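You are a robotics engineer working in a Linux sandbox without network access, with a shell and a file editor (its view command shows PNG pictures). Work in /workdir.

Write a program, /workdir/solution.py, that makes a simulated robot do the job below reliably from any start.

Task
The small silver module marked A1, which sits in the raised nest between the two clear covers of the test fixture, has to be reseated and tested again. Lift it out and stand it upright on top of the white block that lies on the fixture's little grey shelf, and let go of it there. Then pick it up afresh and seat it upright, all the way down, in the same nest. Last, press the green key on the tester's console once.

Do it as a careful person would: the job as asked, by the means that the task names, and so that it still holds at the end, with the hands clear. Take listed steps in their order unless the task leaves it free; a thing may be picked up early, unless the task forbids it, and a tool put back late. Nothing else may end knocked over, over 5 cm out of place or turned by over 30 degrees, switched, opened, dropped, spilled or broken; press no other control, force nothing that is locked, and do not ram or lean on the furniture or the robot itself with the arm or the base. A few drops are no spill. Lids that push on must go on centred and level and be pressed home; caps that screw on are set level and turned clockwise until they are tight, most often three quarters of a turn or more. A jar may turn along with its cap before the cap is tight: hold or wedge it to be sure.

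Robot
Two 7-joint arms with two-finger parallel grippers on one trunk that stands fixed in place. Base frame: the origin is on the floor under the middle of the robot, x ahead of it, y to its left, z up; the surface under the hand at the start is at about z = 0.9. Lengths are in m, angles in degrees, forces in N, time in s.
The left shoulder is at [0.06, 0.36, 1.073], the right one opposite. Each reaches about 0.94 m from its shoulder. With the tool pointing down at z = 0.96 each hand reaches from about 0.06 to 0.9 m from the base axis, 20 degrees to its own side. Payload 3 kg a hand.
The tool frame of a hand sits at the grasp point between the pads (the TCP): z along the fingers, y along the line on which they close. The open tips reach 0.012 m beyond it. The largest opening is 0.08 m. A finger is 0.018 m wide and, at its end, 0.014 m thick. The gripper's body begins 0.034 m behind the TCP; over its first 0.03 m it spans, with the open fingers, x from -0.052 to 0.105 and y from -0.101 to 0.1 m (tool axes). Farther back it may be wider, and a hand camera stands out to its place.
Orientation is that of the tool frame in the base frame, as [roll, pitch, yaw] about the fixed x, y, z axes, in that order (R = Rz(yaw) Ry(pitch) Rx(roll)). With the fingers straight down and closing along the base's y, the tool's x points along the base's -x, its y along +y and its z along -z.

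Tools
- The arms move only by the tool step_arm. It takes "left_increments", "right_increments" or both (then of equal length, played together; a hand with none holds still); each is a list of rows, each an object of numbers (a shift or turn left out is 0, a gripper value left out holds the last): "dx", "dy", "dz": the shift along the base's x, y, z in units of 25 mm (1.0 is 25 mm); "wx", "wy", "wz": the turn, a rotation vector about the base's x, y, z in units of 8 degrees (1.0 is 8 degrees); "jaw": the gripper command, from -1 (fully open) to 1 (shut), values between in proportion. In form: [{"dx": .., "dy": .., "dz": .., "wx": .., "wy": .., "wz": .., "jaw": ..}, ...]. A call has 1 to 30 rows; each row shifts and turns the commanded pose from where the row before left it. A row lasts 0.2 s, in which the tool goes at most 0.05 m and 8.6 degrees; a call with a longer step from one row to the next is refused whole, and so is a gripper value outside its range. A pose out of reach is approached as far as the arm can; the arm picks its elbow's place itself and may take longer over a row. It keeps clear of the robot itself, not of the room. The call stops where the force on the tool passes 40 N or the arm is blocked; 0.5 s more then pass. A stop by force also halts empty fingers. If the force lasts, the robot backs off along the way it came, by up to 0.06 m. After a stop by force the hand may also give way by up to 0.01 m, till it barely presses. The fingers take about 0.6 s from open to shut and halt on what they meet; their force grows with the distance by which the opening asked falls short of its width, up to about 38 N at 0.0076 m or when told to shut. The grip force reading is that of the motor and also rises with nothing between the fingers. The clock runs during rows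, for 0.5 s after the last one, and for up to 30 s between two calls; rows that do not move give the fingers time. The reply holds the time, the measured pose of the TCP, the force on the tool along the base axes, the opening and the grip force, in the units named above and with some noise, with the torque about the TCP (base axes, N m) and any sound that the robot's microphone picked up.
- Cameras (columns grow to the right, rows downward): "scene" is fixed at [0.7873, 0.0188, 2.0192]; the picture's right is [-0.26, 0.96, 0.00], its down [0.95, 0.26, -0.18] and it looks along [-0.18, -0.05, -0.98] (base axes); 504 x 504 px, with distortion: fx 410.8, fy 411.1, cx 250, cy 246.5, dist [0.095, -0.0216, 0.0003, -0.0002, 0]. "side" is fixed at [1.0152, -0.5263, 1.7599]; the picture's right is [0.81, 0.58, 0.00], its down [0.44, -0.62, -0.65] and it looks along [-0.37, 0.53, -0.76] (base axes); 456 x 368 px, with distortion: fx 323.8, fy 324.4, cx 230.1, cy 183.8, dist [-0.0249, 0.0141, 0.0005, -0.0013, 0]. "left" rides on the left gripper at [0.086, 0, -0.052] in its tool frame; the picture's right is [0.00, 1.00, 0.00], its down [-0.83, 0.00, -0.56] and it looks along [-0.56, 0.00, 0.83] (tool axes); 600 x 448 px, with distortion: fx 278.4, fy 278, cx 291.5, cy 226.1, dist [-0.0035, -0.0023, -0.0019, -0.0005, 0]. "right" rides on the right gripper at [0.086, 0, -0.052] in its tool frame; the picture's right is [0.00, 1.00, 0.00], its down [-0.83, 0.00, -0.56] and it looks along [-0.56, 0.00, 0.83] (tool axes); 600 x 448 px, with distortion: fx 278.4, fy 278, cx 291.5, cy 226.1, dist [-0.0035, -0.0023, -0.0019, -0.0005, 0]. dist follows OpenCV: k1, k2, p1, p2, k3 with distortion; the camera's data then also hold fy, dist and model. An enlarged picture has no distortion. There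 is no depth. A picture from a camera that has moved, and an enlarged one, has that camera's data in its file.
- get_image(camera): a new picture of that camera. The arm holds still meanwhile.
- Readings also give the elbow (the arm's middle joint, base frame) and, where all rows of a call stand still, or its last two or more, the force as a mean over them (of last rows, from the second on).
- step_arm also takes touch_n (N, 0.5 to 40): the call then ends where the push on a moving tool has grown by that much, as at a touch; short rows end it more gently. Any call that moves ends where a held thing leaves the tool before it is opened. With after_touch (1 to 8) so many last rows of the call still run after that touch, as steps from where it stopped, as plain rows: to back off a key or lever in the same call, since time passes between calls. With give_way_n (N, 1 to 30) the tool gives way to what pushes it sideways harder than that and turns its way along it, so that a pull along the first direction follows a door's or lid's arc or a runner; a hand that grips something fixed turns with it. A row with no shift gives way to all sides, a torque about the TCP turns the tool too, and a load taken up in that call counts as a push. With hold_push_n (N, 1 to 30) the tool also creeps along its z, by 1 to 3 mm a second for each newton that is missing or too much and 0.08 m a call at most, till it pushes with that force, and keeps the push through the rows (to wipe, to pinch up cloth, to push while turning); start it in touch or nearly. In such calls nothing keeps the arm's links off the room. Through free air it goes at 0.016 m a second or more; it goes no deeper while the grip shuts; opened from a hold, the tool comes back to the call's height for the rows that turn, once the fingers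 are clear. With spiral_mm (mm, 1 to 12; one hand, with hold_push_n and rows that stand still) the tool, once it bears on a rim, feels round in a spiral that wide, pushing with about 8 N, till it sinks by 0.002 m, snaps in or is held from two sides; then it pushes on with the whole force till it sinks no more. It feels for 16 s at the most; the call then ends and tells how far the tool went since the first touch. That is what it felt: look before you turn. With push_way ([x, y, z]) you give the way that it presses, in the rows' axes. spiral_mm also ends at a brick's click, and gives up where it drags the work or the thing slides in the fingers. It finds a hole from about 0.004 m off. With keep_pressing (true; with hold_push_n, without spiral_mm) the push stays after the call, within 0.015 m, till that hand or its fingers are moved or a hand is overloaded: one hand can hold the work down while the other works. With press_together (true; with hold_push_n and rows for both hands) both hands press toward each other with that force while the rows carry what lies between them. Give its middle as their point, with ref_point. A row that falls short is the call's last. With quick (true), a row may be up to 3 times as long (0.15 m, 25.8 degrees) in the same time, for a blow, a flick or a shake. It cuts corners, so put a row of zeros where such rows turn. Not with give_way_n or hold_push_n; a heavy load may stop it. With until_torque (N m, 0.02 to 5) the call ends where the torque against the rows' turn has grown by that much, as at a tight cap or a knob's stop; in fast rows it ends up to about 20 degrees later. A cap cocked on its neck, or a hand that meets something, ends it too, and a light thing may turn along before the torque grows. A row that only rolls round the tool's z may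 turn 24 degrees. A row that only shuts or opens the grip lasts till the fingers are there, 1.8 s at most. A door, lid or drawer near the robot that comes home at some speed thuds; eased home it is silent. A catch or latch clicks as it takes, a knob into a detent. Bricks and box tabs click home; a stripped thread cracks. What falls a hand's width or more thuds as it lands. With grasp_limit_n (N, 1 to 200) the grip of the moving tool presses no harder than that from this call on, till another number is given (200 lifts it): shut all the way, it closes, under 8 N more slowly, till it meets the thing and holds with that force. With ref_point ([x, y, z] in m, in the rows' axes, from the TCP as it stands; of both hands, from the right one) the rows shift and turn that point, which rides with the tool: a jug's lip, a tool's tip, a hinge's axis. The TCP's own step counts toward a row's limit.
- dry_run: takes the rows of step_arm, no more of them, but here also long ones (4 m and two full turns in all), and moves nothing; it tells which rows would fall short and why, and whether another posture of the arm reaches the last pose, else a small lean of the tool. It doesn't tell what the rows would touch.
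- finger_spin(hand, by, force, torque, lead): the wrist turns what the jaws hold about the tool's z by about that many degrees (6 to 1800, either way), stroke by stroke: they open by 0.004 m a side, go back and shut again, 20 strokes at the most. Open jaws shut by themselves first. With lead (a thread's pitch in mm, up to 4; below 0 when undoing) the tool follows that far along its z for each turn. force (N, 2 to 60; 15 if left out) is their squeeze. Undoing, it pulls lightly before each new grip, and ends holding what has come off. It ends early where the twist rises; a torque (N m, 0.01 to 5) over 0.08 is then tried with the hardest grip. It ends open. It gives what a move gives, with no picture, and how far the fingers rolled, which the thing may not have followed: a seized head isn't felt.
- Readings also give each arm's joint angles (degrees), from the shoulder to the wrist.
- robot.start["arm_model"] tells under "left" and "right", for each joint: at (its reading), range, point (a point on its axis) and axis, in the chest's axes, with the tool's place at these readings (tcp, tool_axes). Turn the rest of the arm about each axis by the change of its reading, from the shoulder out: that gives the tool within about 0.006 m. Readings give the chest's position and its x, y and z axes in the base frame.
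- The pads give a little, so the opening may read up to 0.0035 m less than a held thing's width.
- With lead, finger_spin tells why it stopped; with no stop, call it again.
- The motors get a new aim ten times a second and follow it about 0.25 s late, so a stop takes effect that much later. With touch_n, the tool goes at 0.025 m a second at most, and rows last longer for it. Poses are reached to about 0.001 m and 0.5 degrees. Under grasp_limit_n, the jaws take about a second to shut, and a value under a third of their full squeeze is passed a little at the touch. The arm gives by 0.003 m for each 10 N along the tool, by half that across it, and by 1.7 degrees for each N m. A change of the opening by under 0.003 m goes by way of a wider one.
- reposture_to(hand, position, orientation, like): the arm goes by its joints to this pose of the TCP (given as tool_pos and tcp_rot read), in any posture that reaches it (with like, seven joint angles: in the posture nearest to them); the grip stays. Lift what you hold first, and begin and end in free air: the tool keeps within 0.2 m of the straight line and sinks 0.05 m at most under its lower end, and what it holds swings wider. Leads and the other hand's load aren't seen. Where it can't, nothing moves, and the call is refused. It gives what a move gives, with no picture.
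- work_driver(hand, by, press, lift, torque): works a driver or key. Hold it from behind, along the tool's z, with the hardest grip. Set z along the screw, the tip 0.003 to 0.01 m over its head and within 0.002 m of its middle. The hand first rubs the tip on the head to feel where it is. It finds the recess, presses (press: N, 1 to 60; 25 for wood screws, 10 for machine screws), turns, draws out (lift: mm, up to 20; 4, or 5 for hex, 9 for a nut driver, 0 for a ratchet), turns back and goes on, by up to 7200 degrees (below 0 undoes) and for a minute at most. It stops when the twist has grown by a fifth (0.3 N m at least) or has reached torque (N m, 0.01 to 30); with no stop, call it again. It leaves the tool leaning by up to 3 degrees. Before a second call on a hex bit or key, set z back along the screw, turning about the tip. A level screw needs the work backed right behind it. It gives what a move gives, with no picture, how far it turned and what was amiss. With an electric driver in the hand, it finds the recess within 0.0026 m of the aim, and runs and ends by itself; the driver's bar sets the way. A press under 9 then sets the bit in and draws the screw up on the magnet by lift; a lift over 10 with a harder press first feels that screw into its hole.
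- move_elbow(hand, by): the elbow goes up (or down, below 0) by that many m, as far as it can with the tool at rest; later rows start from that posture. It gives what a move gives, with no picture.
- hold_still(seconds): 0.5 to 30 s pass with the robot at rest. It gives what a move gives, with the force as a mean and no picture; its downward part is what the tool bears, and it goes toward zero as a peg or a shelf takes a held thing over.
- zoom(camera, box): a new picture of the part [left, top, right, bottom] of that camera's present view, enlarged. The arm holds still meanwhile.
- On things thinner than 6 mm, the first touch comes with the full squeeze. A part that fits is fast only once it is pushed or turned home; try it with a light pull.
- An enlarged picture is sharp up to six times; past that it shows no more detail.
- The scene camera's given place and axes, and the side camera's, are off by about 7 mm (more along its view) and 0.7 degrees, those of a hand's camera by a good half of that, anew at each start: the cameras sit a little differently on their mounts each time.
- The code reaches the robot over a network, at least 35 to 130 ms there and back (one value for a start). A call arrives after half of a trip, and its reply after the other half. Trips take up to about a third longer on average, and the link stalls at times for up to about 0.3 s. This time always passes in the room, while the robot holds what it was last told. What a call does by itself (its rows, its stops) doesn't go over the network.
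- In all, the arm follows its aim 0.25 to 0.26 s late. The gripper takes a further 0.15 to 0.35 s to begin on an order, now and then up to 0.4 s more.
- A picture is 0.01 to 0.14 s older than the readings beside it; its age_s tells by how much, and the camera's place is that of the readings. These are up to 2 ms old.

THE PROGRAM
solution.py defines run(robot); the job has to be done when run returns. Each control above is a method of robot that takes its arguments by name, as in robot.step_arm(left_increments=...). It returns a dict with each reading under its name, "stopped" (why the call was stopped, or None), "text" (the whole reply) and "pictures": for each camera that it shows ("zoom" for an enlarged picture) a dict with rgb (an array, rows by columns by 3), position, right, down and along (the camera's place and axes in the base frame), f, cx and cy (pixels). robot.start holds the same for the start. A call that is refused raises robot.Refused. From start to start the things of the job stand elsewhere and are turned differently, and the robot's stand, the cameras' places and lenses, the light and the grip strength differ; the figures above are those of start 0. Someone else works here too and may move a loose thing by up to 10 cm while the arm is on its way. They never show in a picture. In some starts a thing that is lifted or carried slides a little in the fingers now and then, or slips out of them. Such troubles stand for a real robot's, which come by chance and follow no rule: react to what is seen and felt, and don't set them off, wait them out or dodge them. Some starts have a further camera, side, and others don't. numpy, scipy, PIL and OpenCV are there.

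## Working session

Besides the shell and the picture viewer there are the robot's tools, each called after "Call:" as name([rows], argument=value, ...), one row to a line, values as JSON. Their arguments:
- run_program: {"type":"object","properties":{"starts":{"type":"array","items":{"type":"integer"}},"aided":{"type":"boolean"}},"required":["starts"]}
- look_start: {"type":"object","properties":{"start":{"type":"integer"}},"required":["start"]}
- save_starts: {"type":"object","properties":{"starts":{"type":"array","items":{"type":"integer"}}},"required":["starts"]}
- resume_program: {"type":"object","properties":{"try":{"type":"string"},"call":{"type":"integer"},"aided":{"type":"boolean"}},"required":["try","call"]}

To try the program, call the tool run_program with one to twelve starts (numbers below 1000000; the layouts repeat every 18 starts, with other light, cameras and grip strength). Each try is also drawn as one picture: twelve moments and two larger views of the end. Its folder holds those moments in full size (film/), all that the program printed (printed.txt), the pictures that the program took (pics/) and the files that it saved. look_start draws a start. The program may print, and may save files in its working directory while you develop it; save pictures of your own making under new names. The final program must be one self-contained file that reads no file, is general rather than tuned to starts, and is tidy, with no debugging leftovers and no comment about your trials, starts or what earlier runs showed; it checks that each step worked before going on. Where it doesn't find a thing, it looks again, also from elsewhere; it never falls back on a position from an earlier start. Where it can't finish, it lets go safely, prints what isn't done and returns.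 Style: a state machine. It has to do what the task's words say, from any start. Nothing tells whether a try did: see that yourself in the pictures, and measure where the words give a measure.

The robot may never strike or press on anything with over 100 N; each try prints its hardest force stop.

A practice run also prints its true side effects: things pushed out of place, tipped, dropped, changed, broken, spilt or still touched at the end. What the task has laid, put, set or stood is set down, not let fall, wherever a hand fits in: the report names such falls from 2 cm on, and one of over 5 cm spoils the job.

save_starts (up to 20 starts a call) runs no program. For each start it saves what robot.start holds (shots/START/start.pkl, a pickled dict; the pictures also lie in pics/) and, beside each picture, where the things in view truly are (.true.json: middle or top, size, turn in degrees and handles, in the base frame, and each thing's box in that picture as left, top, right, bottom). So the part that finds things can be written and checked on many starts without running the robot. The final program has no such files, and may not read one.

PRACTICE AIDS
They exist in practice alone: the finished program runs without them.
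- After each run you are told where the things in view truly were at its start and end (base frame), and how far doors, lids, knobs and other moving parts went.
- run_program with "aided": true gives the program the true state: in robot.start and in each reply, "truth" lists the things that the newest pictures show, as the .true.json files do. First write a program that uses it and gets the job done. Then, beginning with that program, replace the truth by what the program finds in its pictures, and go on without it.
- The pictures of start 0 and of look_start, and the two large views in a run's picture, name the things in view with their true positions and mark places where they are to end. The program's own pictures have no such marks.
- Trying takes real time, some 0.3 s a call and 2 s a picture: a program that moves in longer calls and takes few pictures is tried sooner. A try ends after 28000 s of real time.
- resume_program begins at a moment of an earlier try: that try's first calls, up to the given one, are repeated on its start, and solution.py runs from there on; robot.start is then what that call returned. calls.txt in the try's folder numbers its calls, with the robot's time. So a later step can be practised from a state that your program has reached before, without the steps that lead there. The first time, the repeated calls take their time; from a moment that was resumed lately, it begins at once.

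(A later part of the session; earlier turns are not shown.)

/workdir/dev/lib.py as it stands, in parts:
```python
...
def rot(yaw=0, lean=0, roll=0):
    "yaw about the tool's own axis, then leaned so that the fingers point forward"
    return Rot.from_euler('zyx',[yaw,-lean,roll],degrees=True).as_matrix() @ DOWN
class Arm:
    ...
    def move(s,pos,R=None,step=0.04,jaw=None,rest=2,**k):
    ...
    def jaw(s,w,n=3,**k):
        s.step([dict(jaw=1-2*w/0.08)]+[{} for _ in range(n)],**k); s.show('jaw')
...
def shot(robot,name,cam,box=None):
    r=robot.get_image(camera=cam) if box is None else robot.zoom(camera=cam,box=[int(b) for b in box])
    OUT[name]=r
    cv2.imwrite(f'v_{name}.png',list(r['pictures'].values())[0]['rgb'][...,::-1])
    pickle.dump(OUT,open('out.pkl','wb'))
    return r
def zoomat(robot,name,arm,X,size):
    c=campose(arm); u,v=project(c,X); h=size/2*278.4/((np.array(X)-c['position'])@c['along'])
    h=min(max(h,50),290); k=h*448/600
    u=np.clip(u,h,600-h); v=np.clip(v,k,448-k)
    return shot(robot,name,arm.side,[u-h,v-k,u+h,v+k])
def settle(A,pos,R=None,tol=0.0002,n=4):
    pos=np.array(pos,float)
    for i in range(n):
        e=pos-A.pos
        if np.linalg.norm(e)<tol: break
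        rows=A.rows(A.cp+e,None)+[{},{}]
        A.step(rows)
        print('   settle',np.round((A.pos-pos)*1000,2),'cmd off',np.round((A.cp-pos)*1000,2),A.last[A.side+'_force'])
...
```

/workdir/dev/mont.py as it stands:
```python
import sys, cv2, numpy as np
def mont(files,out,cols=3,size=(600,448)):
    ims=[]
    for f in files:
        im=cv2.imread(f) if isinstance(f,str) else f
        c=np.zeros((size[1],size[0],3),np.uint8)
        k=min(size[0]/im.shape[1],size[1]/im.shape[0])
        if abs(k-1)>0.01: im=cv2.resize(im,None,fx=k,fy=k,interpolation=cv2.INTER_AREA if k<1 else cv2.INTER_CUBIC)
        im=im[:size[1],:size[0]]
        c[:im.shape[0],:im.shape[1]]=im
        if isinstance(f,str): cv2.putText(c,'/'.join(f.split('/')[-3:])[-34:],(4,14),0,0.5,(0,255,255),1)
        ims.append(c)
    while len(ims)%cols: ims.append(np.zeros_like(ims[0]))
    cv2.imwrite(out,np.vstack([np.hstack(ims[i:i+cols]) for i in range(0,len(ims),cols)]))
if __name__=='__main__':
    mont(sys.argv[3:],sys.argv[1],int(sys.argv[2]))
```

View /workdir/pics/m1.png

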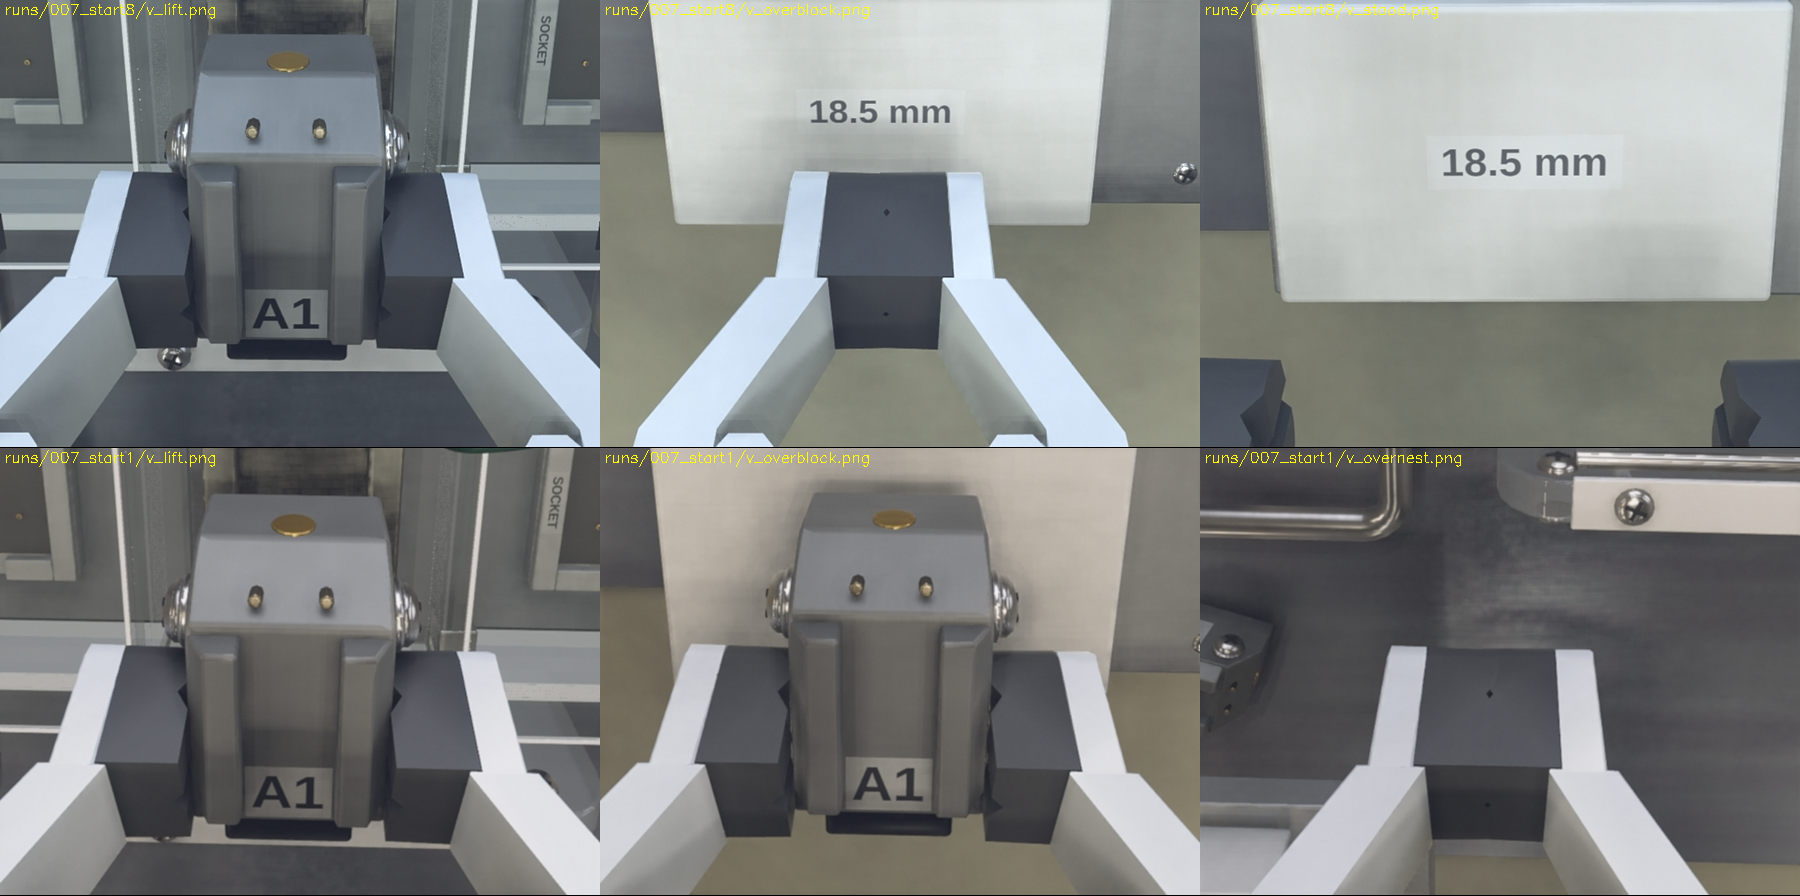

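```bash
cd /workdir; cat > dev/e6.py <<'EOF'
def run(robot):
    R=Arm(robot,'right'); L=Arm(robot,'left')
    up=np.array([0,0,1.])
    M=np.array([0.848,-0.329,0.946]); B=np.array([0.649,-0.179,0.973])
    G=np.array([-0.006,0,0.0225]); Q=rot(180,17)
    def z(n,X,size=0.075,arm=R): return zoomat(robot,n,arm,X,size)
    def aim(X,yaw,tilt,dist):
        Rt=Rot.from_euler('z',yaw,degrees=True).as_matrix()@rot(0,tilt)
        ray=Rt@np.array([-0.563,0,0.8265])
        return X-dist*ray-Rt@[0.086,0,-0.052],Rt
    R.move([0.62,-0.33,1.12],rot(0,0)); shot(robot,'s0','right')
    R.move([0.70,-0.2,1.10],rot(0,10)); shot(robot,'s1','right')
    R.move([0.70,-0.42,1.10],rot(0,10)); shot(robot,'s2','right')
    R.move([0.72,-0.33,1.10],rot(90,0)); shot(robot,'s3','right')
    R.move([0.72,-0.33,1.12],rot(180,0)); shot(robot,'s4','right')
    R.move([0.72,-0.2,1.12],rot(180,10)); shot(robot,'s5','right')
    R.move(M+G+0.04*up,Q,jaw=1-2*0.045/0.08); settle(R,M+G+0.04*up,n=1)
    R.move(R.cp-0.04*up,None,step=0.01); R.jaw(0,n=4)
    R.move(R.cp+0.045*up,None,step=0.01)
    R.move(B+G+0.012*up,Q,step=0.02)
    R.move(R.cp-0.02*up,None,step=0.002,touch_n=4,rest=0)
    R.jaw(0.06,n=4); R.move(R.cp+0.08*up,None,step=0.02,jaw=-1)
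    C=B+0.014*up
    p,Rt=aim(C,180,-30,0.17); R.move(p,Rt); z('top',C)
    for yaw in (180,135,90,45,0,-45,-90):
        p,Rt=aim(C,yaw,0,0.17); p[2]=max(p[2],1.06); R.move(p,Rt); z(f'a{yaw}',C)
        if yaw%90==0:
            p2,Rt2=aim(C,yaw,28 if yaw!=180 else 15,0.2); p2[2]=max(p2[2],1.05)
            R.move(p2,Rt2); z(f'l{yaw}',C); shot(robot,f'w{yaw}','right'); R.move(p,Rt)
    R.move(B+G+0.08*up,rot(0,0)); R.move(B+G+0.03*up,rot(0,0),jaw=-0.1); R.move(B+G,None,step=0.01); R.jaw(0,n=4)
    R.move([0.6,-0.15,1.15],None)
    R.move([0.55,-0.03,1.15],rot(0,0,80))
    p,Rt=aim(np.array([0.55,-0.015,1.15]),-90,30,0.25); L.move([0.5,0.25,1.25],rot(0,0)); L.move(p,Rt)
    z('bottom',R.pos+[0,0.012,0],0.09,L); shot(robot,'hand','left')
    L.move([0.5,0.3,1.3],None); shot(robot,'hand2','left')
EOF
cat dev/lib.py dev/e6.py > solution.py
```

```text
(no output)
```

Call:
run_program(starts=[0], aided=true)

```text
start 0: the program ran to its end; ended at 90 s after 65 calls; force stops 0; side effects: none; picture: runs/008_start0/film.png
truly, at the start (base frame, m): small silver module middle [0.848, -0.329, 0.96], turned 90.0 degrees; white setting block middle [0.649, -0.179, 0.964], turned 90.0 degrees; green test key middle [0.792, 0.315, 0.963], slid to -0.0 (shut 0.0, open 0.004); small silver module middle [0.647, 0.218, 0.918], turned 87.0 degrees; small silver module middle [0.647, 0.273, 0.918], turned 89.0 degrees
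truly, at the end (base frame, m): small silver module middle [0.846, -0.33, 0.967], turned 98.0 degrees; white setting block middle [0.65, -0.183, 0.964], turned 91.0 degrees; green test key middle [0.792, 0.315, 0.963], slid to -0.0 (shut 0.0, open 0.004); right clamp lever middle [0.765, -0.08, 0.957], turned to -0.0 degrees (shut 0.0, open 59.0); red emergency stop middle [0.797, 0.094, 0.986], slid to 0.0 (shut 0.0, open 0.008); right clamp bar middle [0.765, -0.104, 0.917], turned to -1.0 degrees (shut -3.0, open 90.0); small silver module middle [0.647, 0.218, 0.918], turned 87.0 degrees; white reset key middle [0.792, 0.159, 0.963], slid to -0.0 (shut 0.0, open 0.004); steel earthing plate middle [0.82, -0.115, 0.921], turned 90.0 degrees; small silver module middle [0.707, 0.218, 0.918], turned 88.0 degrees; yellow insulation key middle [0.792, 0.211, 0.963], slid to -0.0 (shut 0.0, open 0.004); fuse carrier middle [0.878, 0.092, 0.97], turned 90.0 degrees; small silver module middle [0.647, 0.273, 0.918], turned 89.0 degrees; firmware dial middle [0.858, 0.164, 0.965], turned to 0.0 degrees (shut 0.0, open 90.0); insulation test cover middle [0.835, -0.226, 0.932], turned to -0.0 degrees (shut 0.0, open 100.0); small silver module middle [0.647, 0.328, 0.918], turned 91.0 degrees
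truly, parts that move: green test key slides from 0 (shut) to 4 (open) mm: -0 at the start, -0 to -0 on the way, -0 at the end; programming cover turns from 0 (shut) to 100 (open) degrees: -0 at the start, -0 to -0 on the way, -0 at the end; insulation test cover turns from 0 (shut) to 100 (open) degrees: -0 at the start, -0 to -0 on the way, -0 at the end; right clamp lever turns from 0 (shut) to 59 (open) degrees: -0 at the start, -0 to -0 on the way, -0 at the end; right clamp bar turns from -3 (shut) to 90 (open) degrees: -1 at the start, -1 to -1 on the way, -1 at the end; test probe slides from 0 (shut) to 12 (open) mm: -0 at the start, -0 to -0 on the way, -0 at the end; left clamp lever turns from 0 (shut) to 59 (open) degrees: -0 at the start, -0 to -0 on the way, -0 at the end; left clamp bar turns from -3 (shut) to 90 (open) degrees: -1.7 at the start, -1.7 to -1.7 on the way, -1.7 at the end
```

```bash
cd /workdir; grep -c . runs/008_start0/log.txt; grep "^t:" runs/008_start0/log.txt | cut -c1-200; python3 dev/mont.py pics/m1.png 3 runs/008_start0/v_{top,l180,l90,l0,l-90,a45,a135,bottom,hand}.png
```

```text
41
t: 25.6 ["right joints allow a turn about the tool's z of: [310.0, -40.0]", 'stopped in row 7 (right hand): the held thing left the tool; the commanded pose is now the measured one']
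```

View /workdir/pics/m1.png

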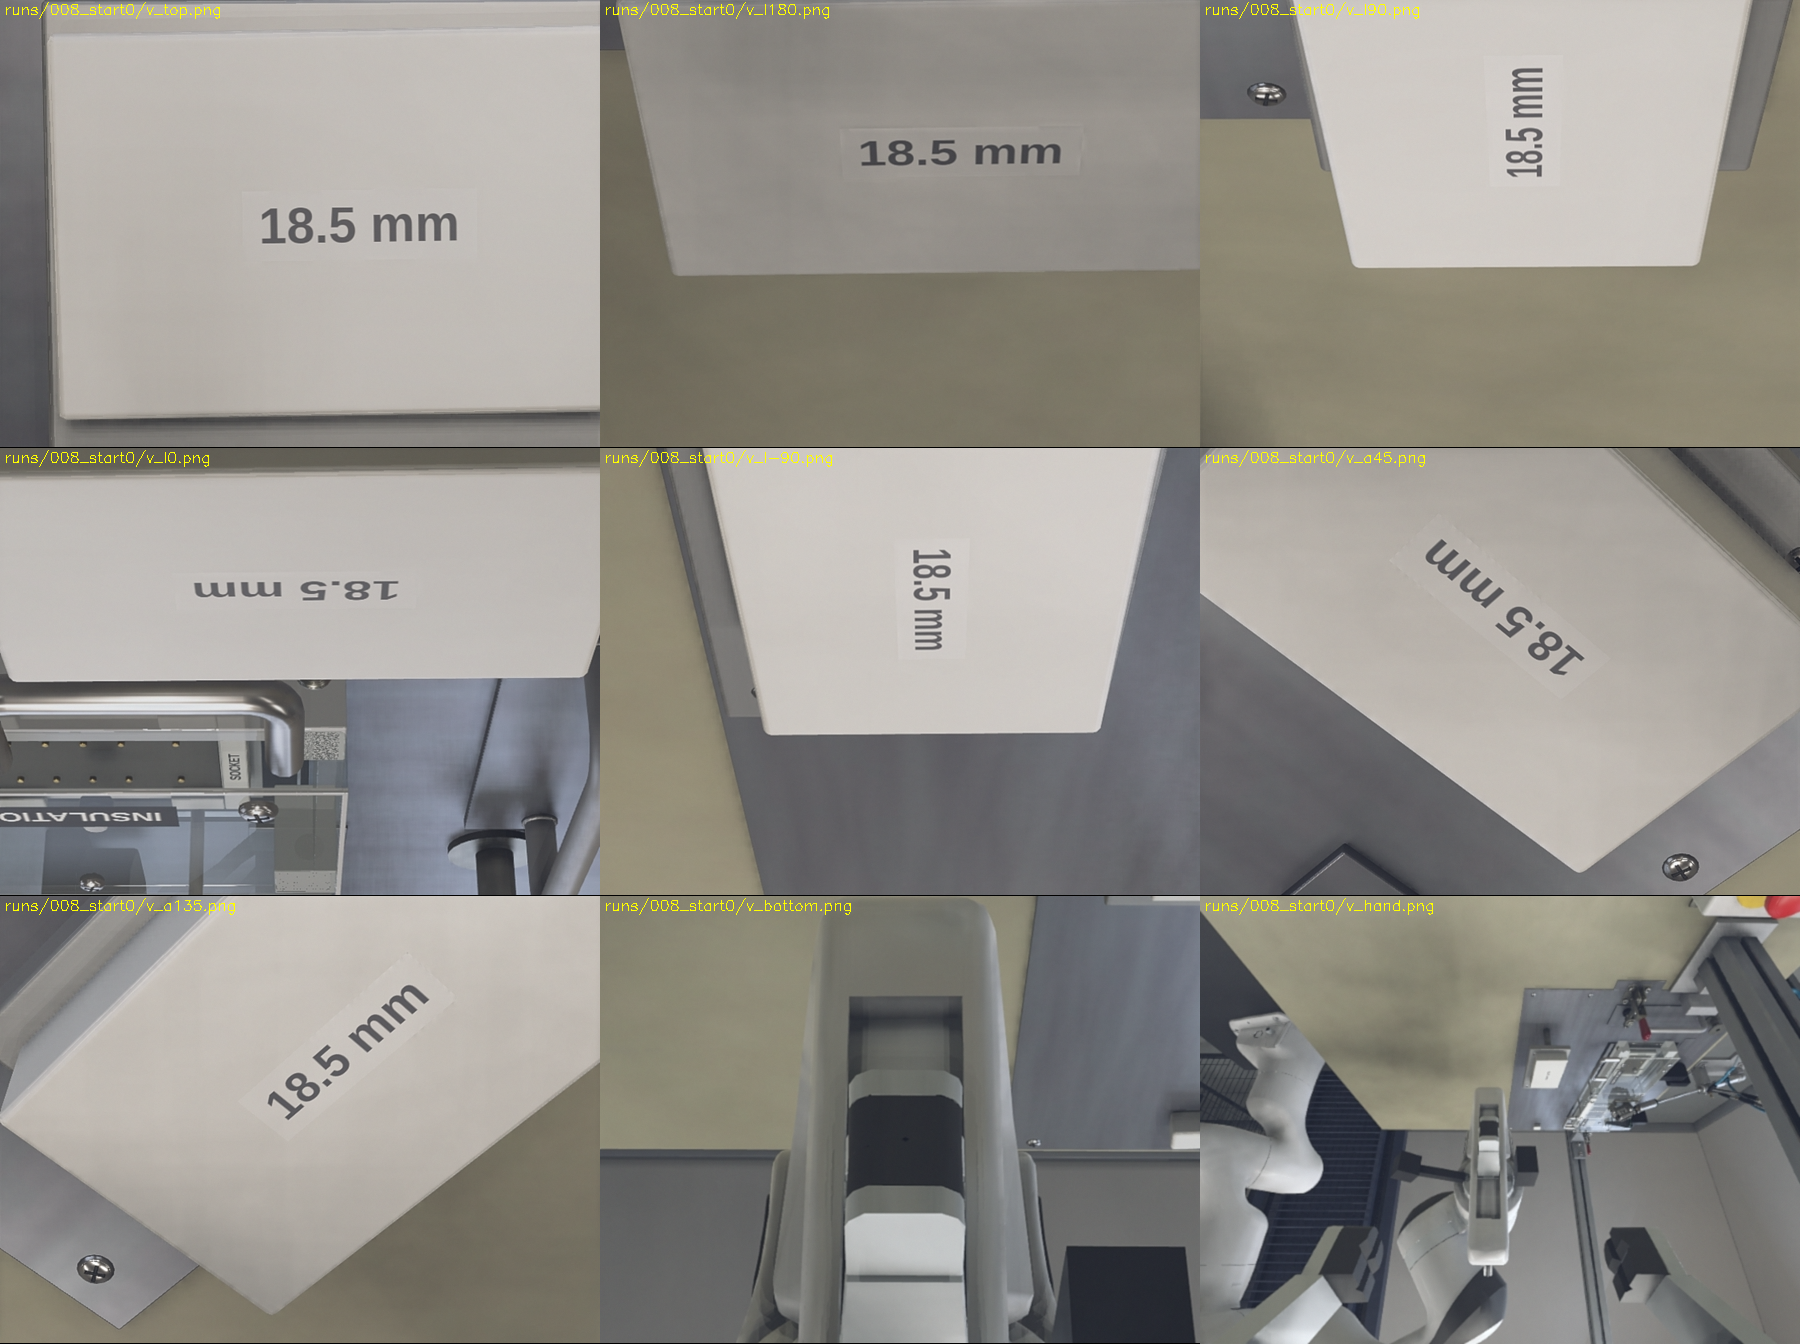

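```bash
cd /workdir; sed -n 22,29p runs/006_start0/calls.txt; python3 - <<'EOF'
s=open('dev/e6.py').read()
i=s.index("    R.move([0.62,-0.33,1.12]"); j=s.index("    C=B+0.014*up")
s=s[:i]+"    R.move(R.cp+0.03*up,None,step=0.02,jaw=-1)\n"+s[j:]
open('dev/e6b.py','w').write(s)
EOF
cat dev/lib.py dev/e6b.py > solution.py
```

```text
22 27.6 s hold_still
23 29.5 s step_arm
24 31.1 s step_arm
25 31.1 s get_image
26 31.2 s zoom
27 32.6 s step_arm
28 33.8 s step_arm
29 35.6 s step_arm
```

Call:
resume_program(try="006_start0", call=26)

```text
start 0: the program ran to its end; ended at 87 s after 45 calls; force stops 0; side effects: module tipped; module is still touched; picture: runs/009_start0/film.png
truly, at the start (base frame, m): small silver module middle [0.848, -0.329, 0.96], turned 90.0 degrees; white setting block middle [0.649, -0.179, 0.964], turned 90.0 degrees; green test key middle [0.792, 0.315, 0.963], slid to -0.0 (shut 0.0, open 0.004); small silver module middle [0.647, 0.218, 0.918], turned 87.0 degrees; small silver module middle [0.647, 0.273, 0.918], turned 89.0 degrees
truly, at the end (base frame, m): small silver module middle [0.556, -0.019, 1.148], turned 89.0 degrees; white setting block middle [0.649, -0.179, 0.964], turned 90.0 degrees; green test key middle [0.792, 0.315, 0.963], slid to -0.0 (shut 0.0, open 0.004); right clamp lever middle [0.765, -0.08, 0.957], turned to -0.0 degrees (shut 0.0, open 59.0); red emergency stop middle [0.797, 0.094, 0.986], slid to 0.0 (shut 0.0, open 0.008); right clamp bar middle [0.765, -0.104, 0.917], turned to -1.0 degrees (shut -3.0, open 90.0); small silver module middle [0.647, 0.218, 0.918], turned 87.0 degrees; white reset key middle [0.792, 0.159, 0.963], slid to -0.0 (shut 0.0, open 0.004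); small silver module middle [0.707, 0.218, 0.918], turned 88.0 degrees; steel earthing plate middle [0.82, -0.115, 0.921], turned 90.0 degrees; yellow insulation key middle [0.792, 0.211, 0.963], slid to -0.0 (shut 0.0, open 0.004); fuse carrier middle [0.878, 0.092, 0.97], turned 90.0 degrees; small silver module middle [0.647, 0.273, 0.918], turned 89.0 degrees; firmware dial middle [0.858, 0.164, 0.965], turned to 0.0 degrees (shut 0.0, open 90.0); insulation test cover middle [0.835, -0.226, 0.932], turned to -0.0 degrees (shut 0.0, open 100.0); small silver module middle [0.647, 0.328, 0.918], turned 91.0 degrees
truly, parts that move: green test key slides from 0 (shut) to 4 (open) mm: -0 at the start, -0 to -0 on the way, -0 at the end; programming cover turns from 0 (shut) to 100 (open) degrees: -0 at the start, -0 to -0 on the way, -0 at the end; insulation test cover turns from 0 (shut) to 100 (open) degrees: -0 at the start, -0 to -0 on the way, -0 at the end; test probe slides from 0 (shut) to 12 (open) mm: -0 at the start, -0 to -0 on the way, -0 at the end; right clamp lever turns from 0 (shut) to 59 (open) degrees: -0 at the start, -0 to -0 on the way, -0 at the end; left clamp lever turns from 0 (shut) to 59 (open) degrees: -0 at the start, -0 to -0 on the way, -0 at the end; right clamp bar turns from -3 (shut) to 90 (open) degrees: -1 at the start, -1 to -1 on the way, -1 at the end; left clamp bar turns from -3 (shut) to 90 (open) degrees: -1.7 at the start, -1.7 to -1.7 on the way, -1.7 at the end
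```

```bash
cd /workdir; d=$(ls -d runs/009*); grep "^t:" $d/log.txt | cut -c1-200; python3 dev/mont.py pics/m1.png 3 $d/v_{top,l180,l90,l0,l-90,a45,a135,bottom,a90}.png
```

```text
(no output)
```

View /workdir/pics/m1.png

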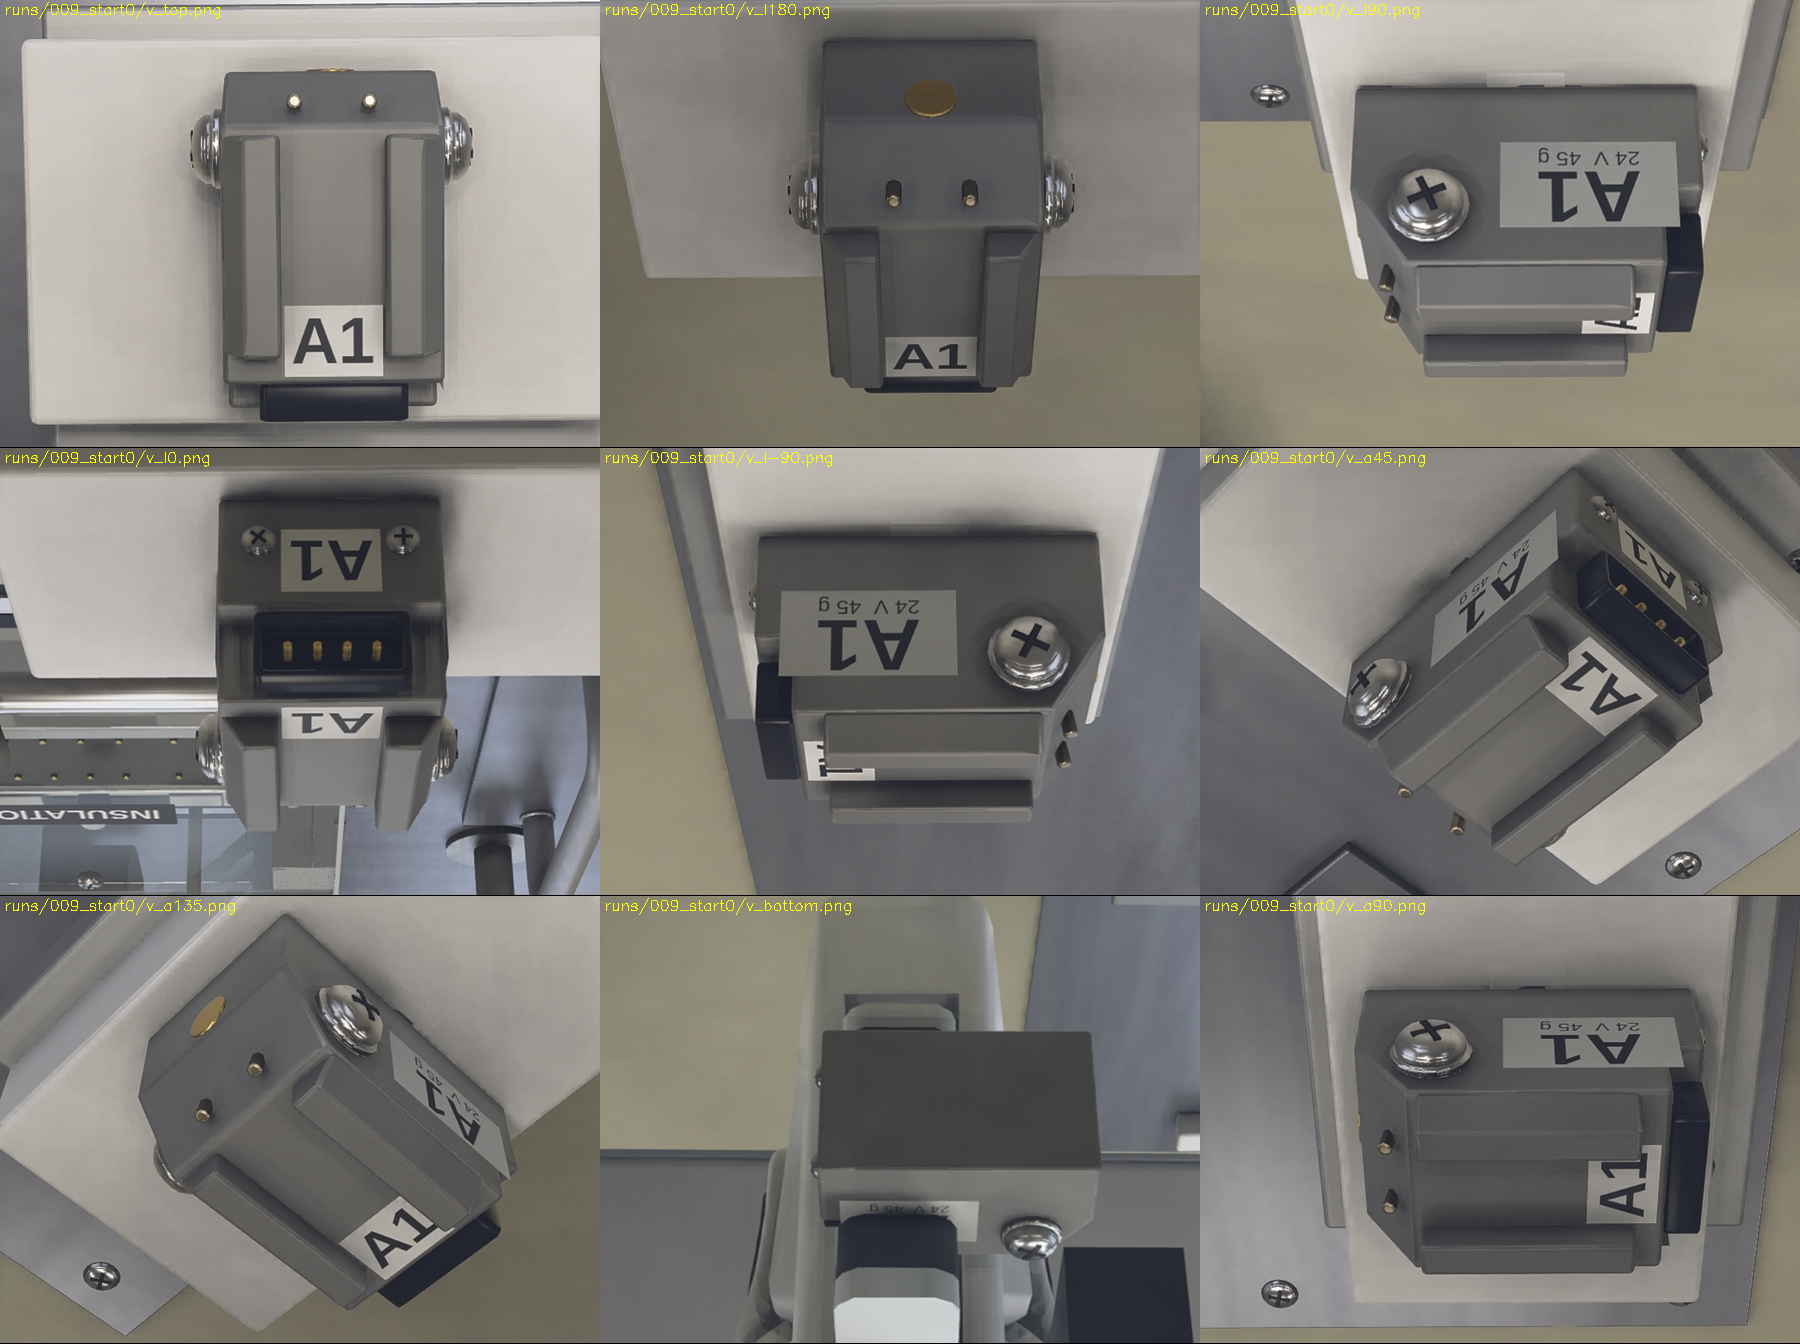

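```bash
cd /workdir; ls; ls dev runs; cat dev/lib.py; cat dev/e5.py
```

```text
dev
pics
runs
shots
solution.py
start0
dev:
cal.py
crop.py
e1.py
e2.py
e3.py
e4.py
e5.py
e6.py
e6b.py
lib.py
mont.py
t1.py

runs:
002_start0
003_start0
004_start5
005_start1
005_start5
006_start0
006_start5
007_start1
007_start11
007_start17
007_start2
007_start23
007_start24
007_start3
007_start4
007_start7
007_start8
008_start0
009_start0
import numpy as np, pickle, cv2
import builtins
def print(*a):
    with open('log.txt','a') as f: builtins.print(*a,file=f)
from scipy.spatial.transform import Rotation as Rot
DOWN = np.diag([-1.0, 1.0, -1.0])
def rot(yaw=0, lean=0, roll=0):
    "yaw about the tool's own axis, then leaned so that the fingers point forward"
    return Rot.from_euler('zyx',[yaw,-lean,roll],degrees=True).as_matrix() @ DOWN
class Arm:
    def __init__(s, robot, side):
        s.r=robot; s.side=side; s.last=robot.start
        s.cp=s.pos; s.cR=s.R
    @property
    def pos(s): return np.array(s.last[s.side+'_tool_pos'])
    @property
    def R(s): return Rot.from_euler('xyz', s.last[s.side+'_tcp_rot'], degrees=True).as_matrix()
    def rows(s, pos, R, step=0.04):
        d=np.array(pos)-s.cp
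        R=s.cR if R is None else R
        w=Rot.from_matrix(R@s.cR.T).as_rotvec(degrees=True)
        n=int(max(1,np.ceil(np.linalg.norm(d)/step),np.ceil(np.linalg.norm(w)/7)))
        d=d/n/0.025; w=w/n/8
        s.cp=np.array(pos,float); s.cR=R
        return [dict(dx=d[0],dy=d[1],dz=d[2],wx=w[0],wy=w[1],wz=w[2]) for _ in range(n)]
    def step(s, rows, **k):
        s.last=s.r.step_arm(**{s.side+'_increments':rows},**k); return s.last
    def show(s,tag):
        r=s.last
        e=Rot.from_matrix(s.R@s.cR.T).as_rotvec(degrees=True)
        print(tag,'t',r['t'],np.round(s.cp,4),'err',np.round((s.pos-s.cp)*1000,1),np.round(e,1),r['stopped'],'F',r[s.side+'_force'],'T',r[s.side+'_torque'],'op',r[s.side+'_opening'],r[s.side+'_grasp_force'],r[s.side+'_joint angles'])
    def move(s,pos,R=None,step=0.04,jaw=None,rest=2,**k):
        rows=s.rows(pos,R,step)+[{} for _ in range(rest)]
        if jaw is not None: rows[0]['jaw']=jaw
        while rows:
            r=s.step(rows[:30],**k); rows=rows[30:]
        s.show('move')
        if r['stopped'] or np.linalg.norm(s.pos-s.cp)>0.005:
            print(r['text'].split('\n')[0], [l for l in r['text'].split('\n') if not l.startswith(('left_','right_','chest','t:'))])
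            s.cp=s.pos; s.cR=s.R
        return r
    def still(s,t=0.5):
        s.last=s.r.hold_still(seconds=t); s.show('still')
    def jaw(s,w,n=3,**k):
        s.step([dict(jaw=1-2*w/0.08)]+[{} for _ in range(n)],**k); s.show('jaw')
OUT={}
def project(p,X):
    d=np.asarray(X,float)-p['position']
    x=d@p['right']/(d@p['along']); y=d@p['down']/(d@p['along'])
    return np.stack([p['cx']+p['f']*x,p['cy']+p.get('fy',p['f'])*y],-1)
def campose(arm):
    R=arm.R
    return dict(position=arm.pos+R@[0.086,0,-0.052],right=R@[0,1,0],down=R@[-0.8265,0,-0.563],along=R@[-0.563,0,0.8265],f=278.4,cx=291.5,cy=226.1)
def shot(robot,name,cam,box=None):
    r=robot.get_image(camera=cam) if box is None else robot.zoom(camera=cam,box=[int(b) for b in box])
    OUT[name]=r
    cv2.imwrite(f'v_{name}.png',list(r['pictures'].values())[0]['rgb'][...,::-1])
    pickle.dump(OUT,open('out.pkl','wb'))
    return r
def zoomat(robot,name,arm,X,size):
    c=campose(arm); u,v=project(c,X); h=size/2*278.4/((np.array(X)-c['position'])@c['along'])
    h=min(max(h,50),290); k=h*448/600
    u=np.clip(u,h,600-h); v=np.clip(v,k,448-k)
    return shot(robot,name,arm.side,[u-h,v-k,u+h,v+k])
def settle(A,pos,R=None,tol=0.0002,n=4):
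    pos=np.array(pos,float)
    for i in range(n):
        e=pos-A.pos
        if np.linalg.norm(e)<tol: break
        rows=A.rows(A.cp+e,None)+[{},{}]
        A.step(rows)
        print('   settle',np.round((A.pos-pos)*1000,2),'cmd off',np.round((A.cp-pos)*1000,2),A.last[A.side+'_force'])
def truth(robot,name,near):
    T=[t for t in robot.start['truth'] if t['name']==name] if isinstance(robot.start['truth'],list) else None
    return min(T,key=lambda t:np.linalg.norm(np.array(t['centre'])-near))
def run(robot):
    R=Arm(robot,'right'); L=Arm(robot,'left')
    def get(r,name,near):
        T=[t for t in r['truth'] if t['name']==name and np.linalg.norm(np.array(t['centre'])-near)<0.25]
        return min(T,key=lambda t:np.linalg.norm(np.array(t['centre'])-near)) if T else None
    up=np.array([0,0,1.])
    M=np.array(get(robot.start,'small silver module',[0.85,-0.33,0.96])['centre'])-0.014*up
    K=np.array(get(robot.start,'green test key',[0.8,0.33,0.96])['centre'])+0.005*up
    G=np.array([-0.006,0,0.0225]); Q=rot(180,17)
    def z(n,X,size=0.08,arm=R):
        r=zoomat(robot,n,arm,X,size); m=get(r,'small silver module',X); b=get(r,'white setting block',X)
        print(n,'module',m and (m['centre'],m['yaw'],m['tilt']),'block',b and (b['centre'],b['yaw']),'rel',m and np.round((m['centre']-R.pos)*1000))
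        return r
    R.move(M+[-0.10,0,0.2],rot(90,17))
    R.move(M+[-0.03,0,0.13],rot(90,17)); z('c90',M+0.02*up)
    R.move(M+[-0.04,0,0.16],Q,jaw=1-2*0.045/0.08); z('c180far',M+0.02*up,0.16)
    R.move(M+[-0.02,0,0.08],rot(180,32)); z('c180lean',M+0.02*up)
    R.move(M+G+0.04*up,Q); z('hover',M+0.02*up); settle(R,M+G+0.04*up,n=1)
    R.move(R.cp-0.04*up,None,step=0.01); z('open',M+0.02*up)
    R.jaw(0,n=4); z('shut',M+0.02*up)
    R.move(R.cp+0.045*up,None,step=0.01); z('lift',R.pos+[0.006,0,-0.002])
    B=np.array(get(robot.start,'white setting block',[0.65,-0.2,0.96])['centre'])+0.009*up
    R.move(B+G+[-0.03,0,0.05],Q,step=0.03)
    r=shot(robot,'block','right'); b=get(r,'white setting block',B); print('block',b)
    B=np.array(b['centre'])+0.009*up
    R.move(B+G+0.012*up,Q,step=0.02); z('overblock',R.pos+[0.006,0,-0.002])
    R.move(R.cp-0.02*up,None,step=0.002,touch_n=4,rest=0); R.still()
    R.jaw(0.045,n=4)
    R.move(R.cp+0.05*up,None,step=0.02); shot(robot,'stoodwide','right'); r=z('stood',B+0.02*up)
    m=get(r,'small silver module',B); M2=np.array(m['centre'])-0.014*up
    R.move(M2+G+0.03*up,rot(180+m['yaw']-90,17)); settle(R,M2+G+0.03*up,n=1)
    R.move(R.cp-0.03*up,None,step=0.01); R.jaw(0,n=4); z('shut2',M2+0.02*up)
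    R.move(R.cp+0.025*up,None,step=0.01)
    R.move(M+G+0.05*up,Q,step=0.03); r=z('overnest',R.pos+[0.006,0,-0.002])
    m=get(r,'small silver module',M)
    rel=np.array(m['centre'])-0.014*up-R.pos-[0.0005,0,0]
    R.move(M-rel+0.02*up,Q,step=0.01); settle(R,M-rel+0.02*up,n=2,tol=0.0005)
    R.move(R.cp-0.024*up,None,step=0.002,touch_n=5,rest=0); R.still(); print('left to go',R.pos+rel-M)
    r=R.step([{}]*5,hold_push_n=10,spiral_mm=3); R.cp=R.pos; print(r['stopped'],r['text'].split('\n')[-1]); R.show('spiral')
    z('seated',M+0.02*up)
    R.jaw(0.045,n=4); R.move(R.cp+0.05*up,None,step=0.02); z('end',M+0.02*up)
    R.move([0.6,-0.3,1.2],Q)
    L.move(K+[-0.05,0,0.15],rot(0,10),jaw=1); shot(robot,'keyfar','left')
    L.move(K+[-0.01,0,0.06],rot(0,10)); z('key0',K,arm=L)
    L.move(K+[-0.01,0,0.06],rot(70,10)); z('key70',K,arm=L)
    L.move(K+[0,0,0.04],rot(0,10)); settle(L,K+[0,0,0.02],n=2); z('keynear',K,arm=L)
    r=L.move(L.cp-0.022*up,None,step=0.002,touch_n=8,rest=0); print(r['text'].split('\n')[-2:])
    L.move(L.cp+0.06*up,None); shot(robot,'after','left')
```

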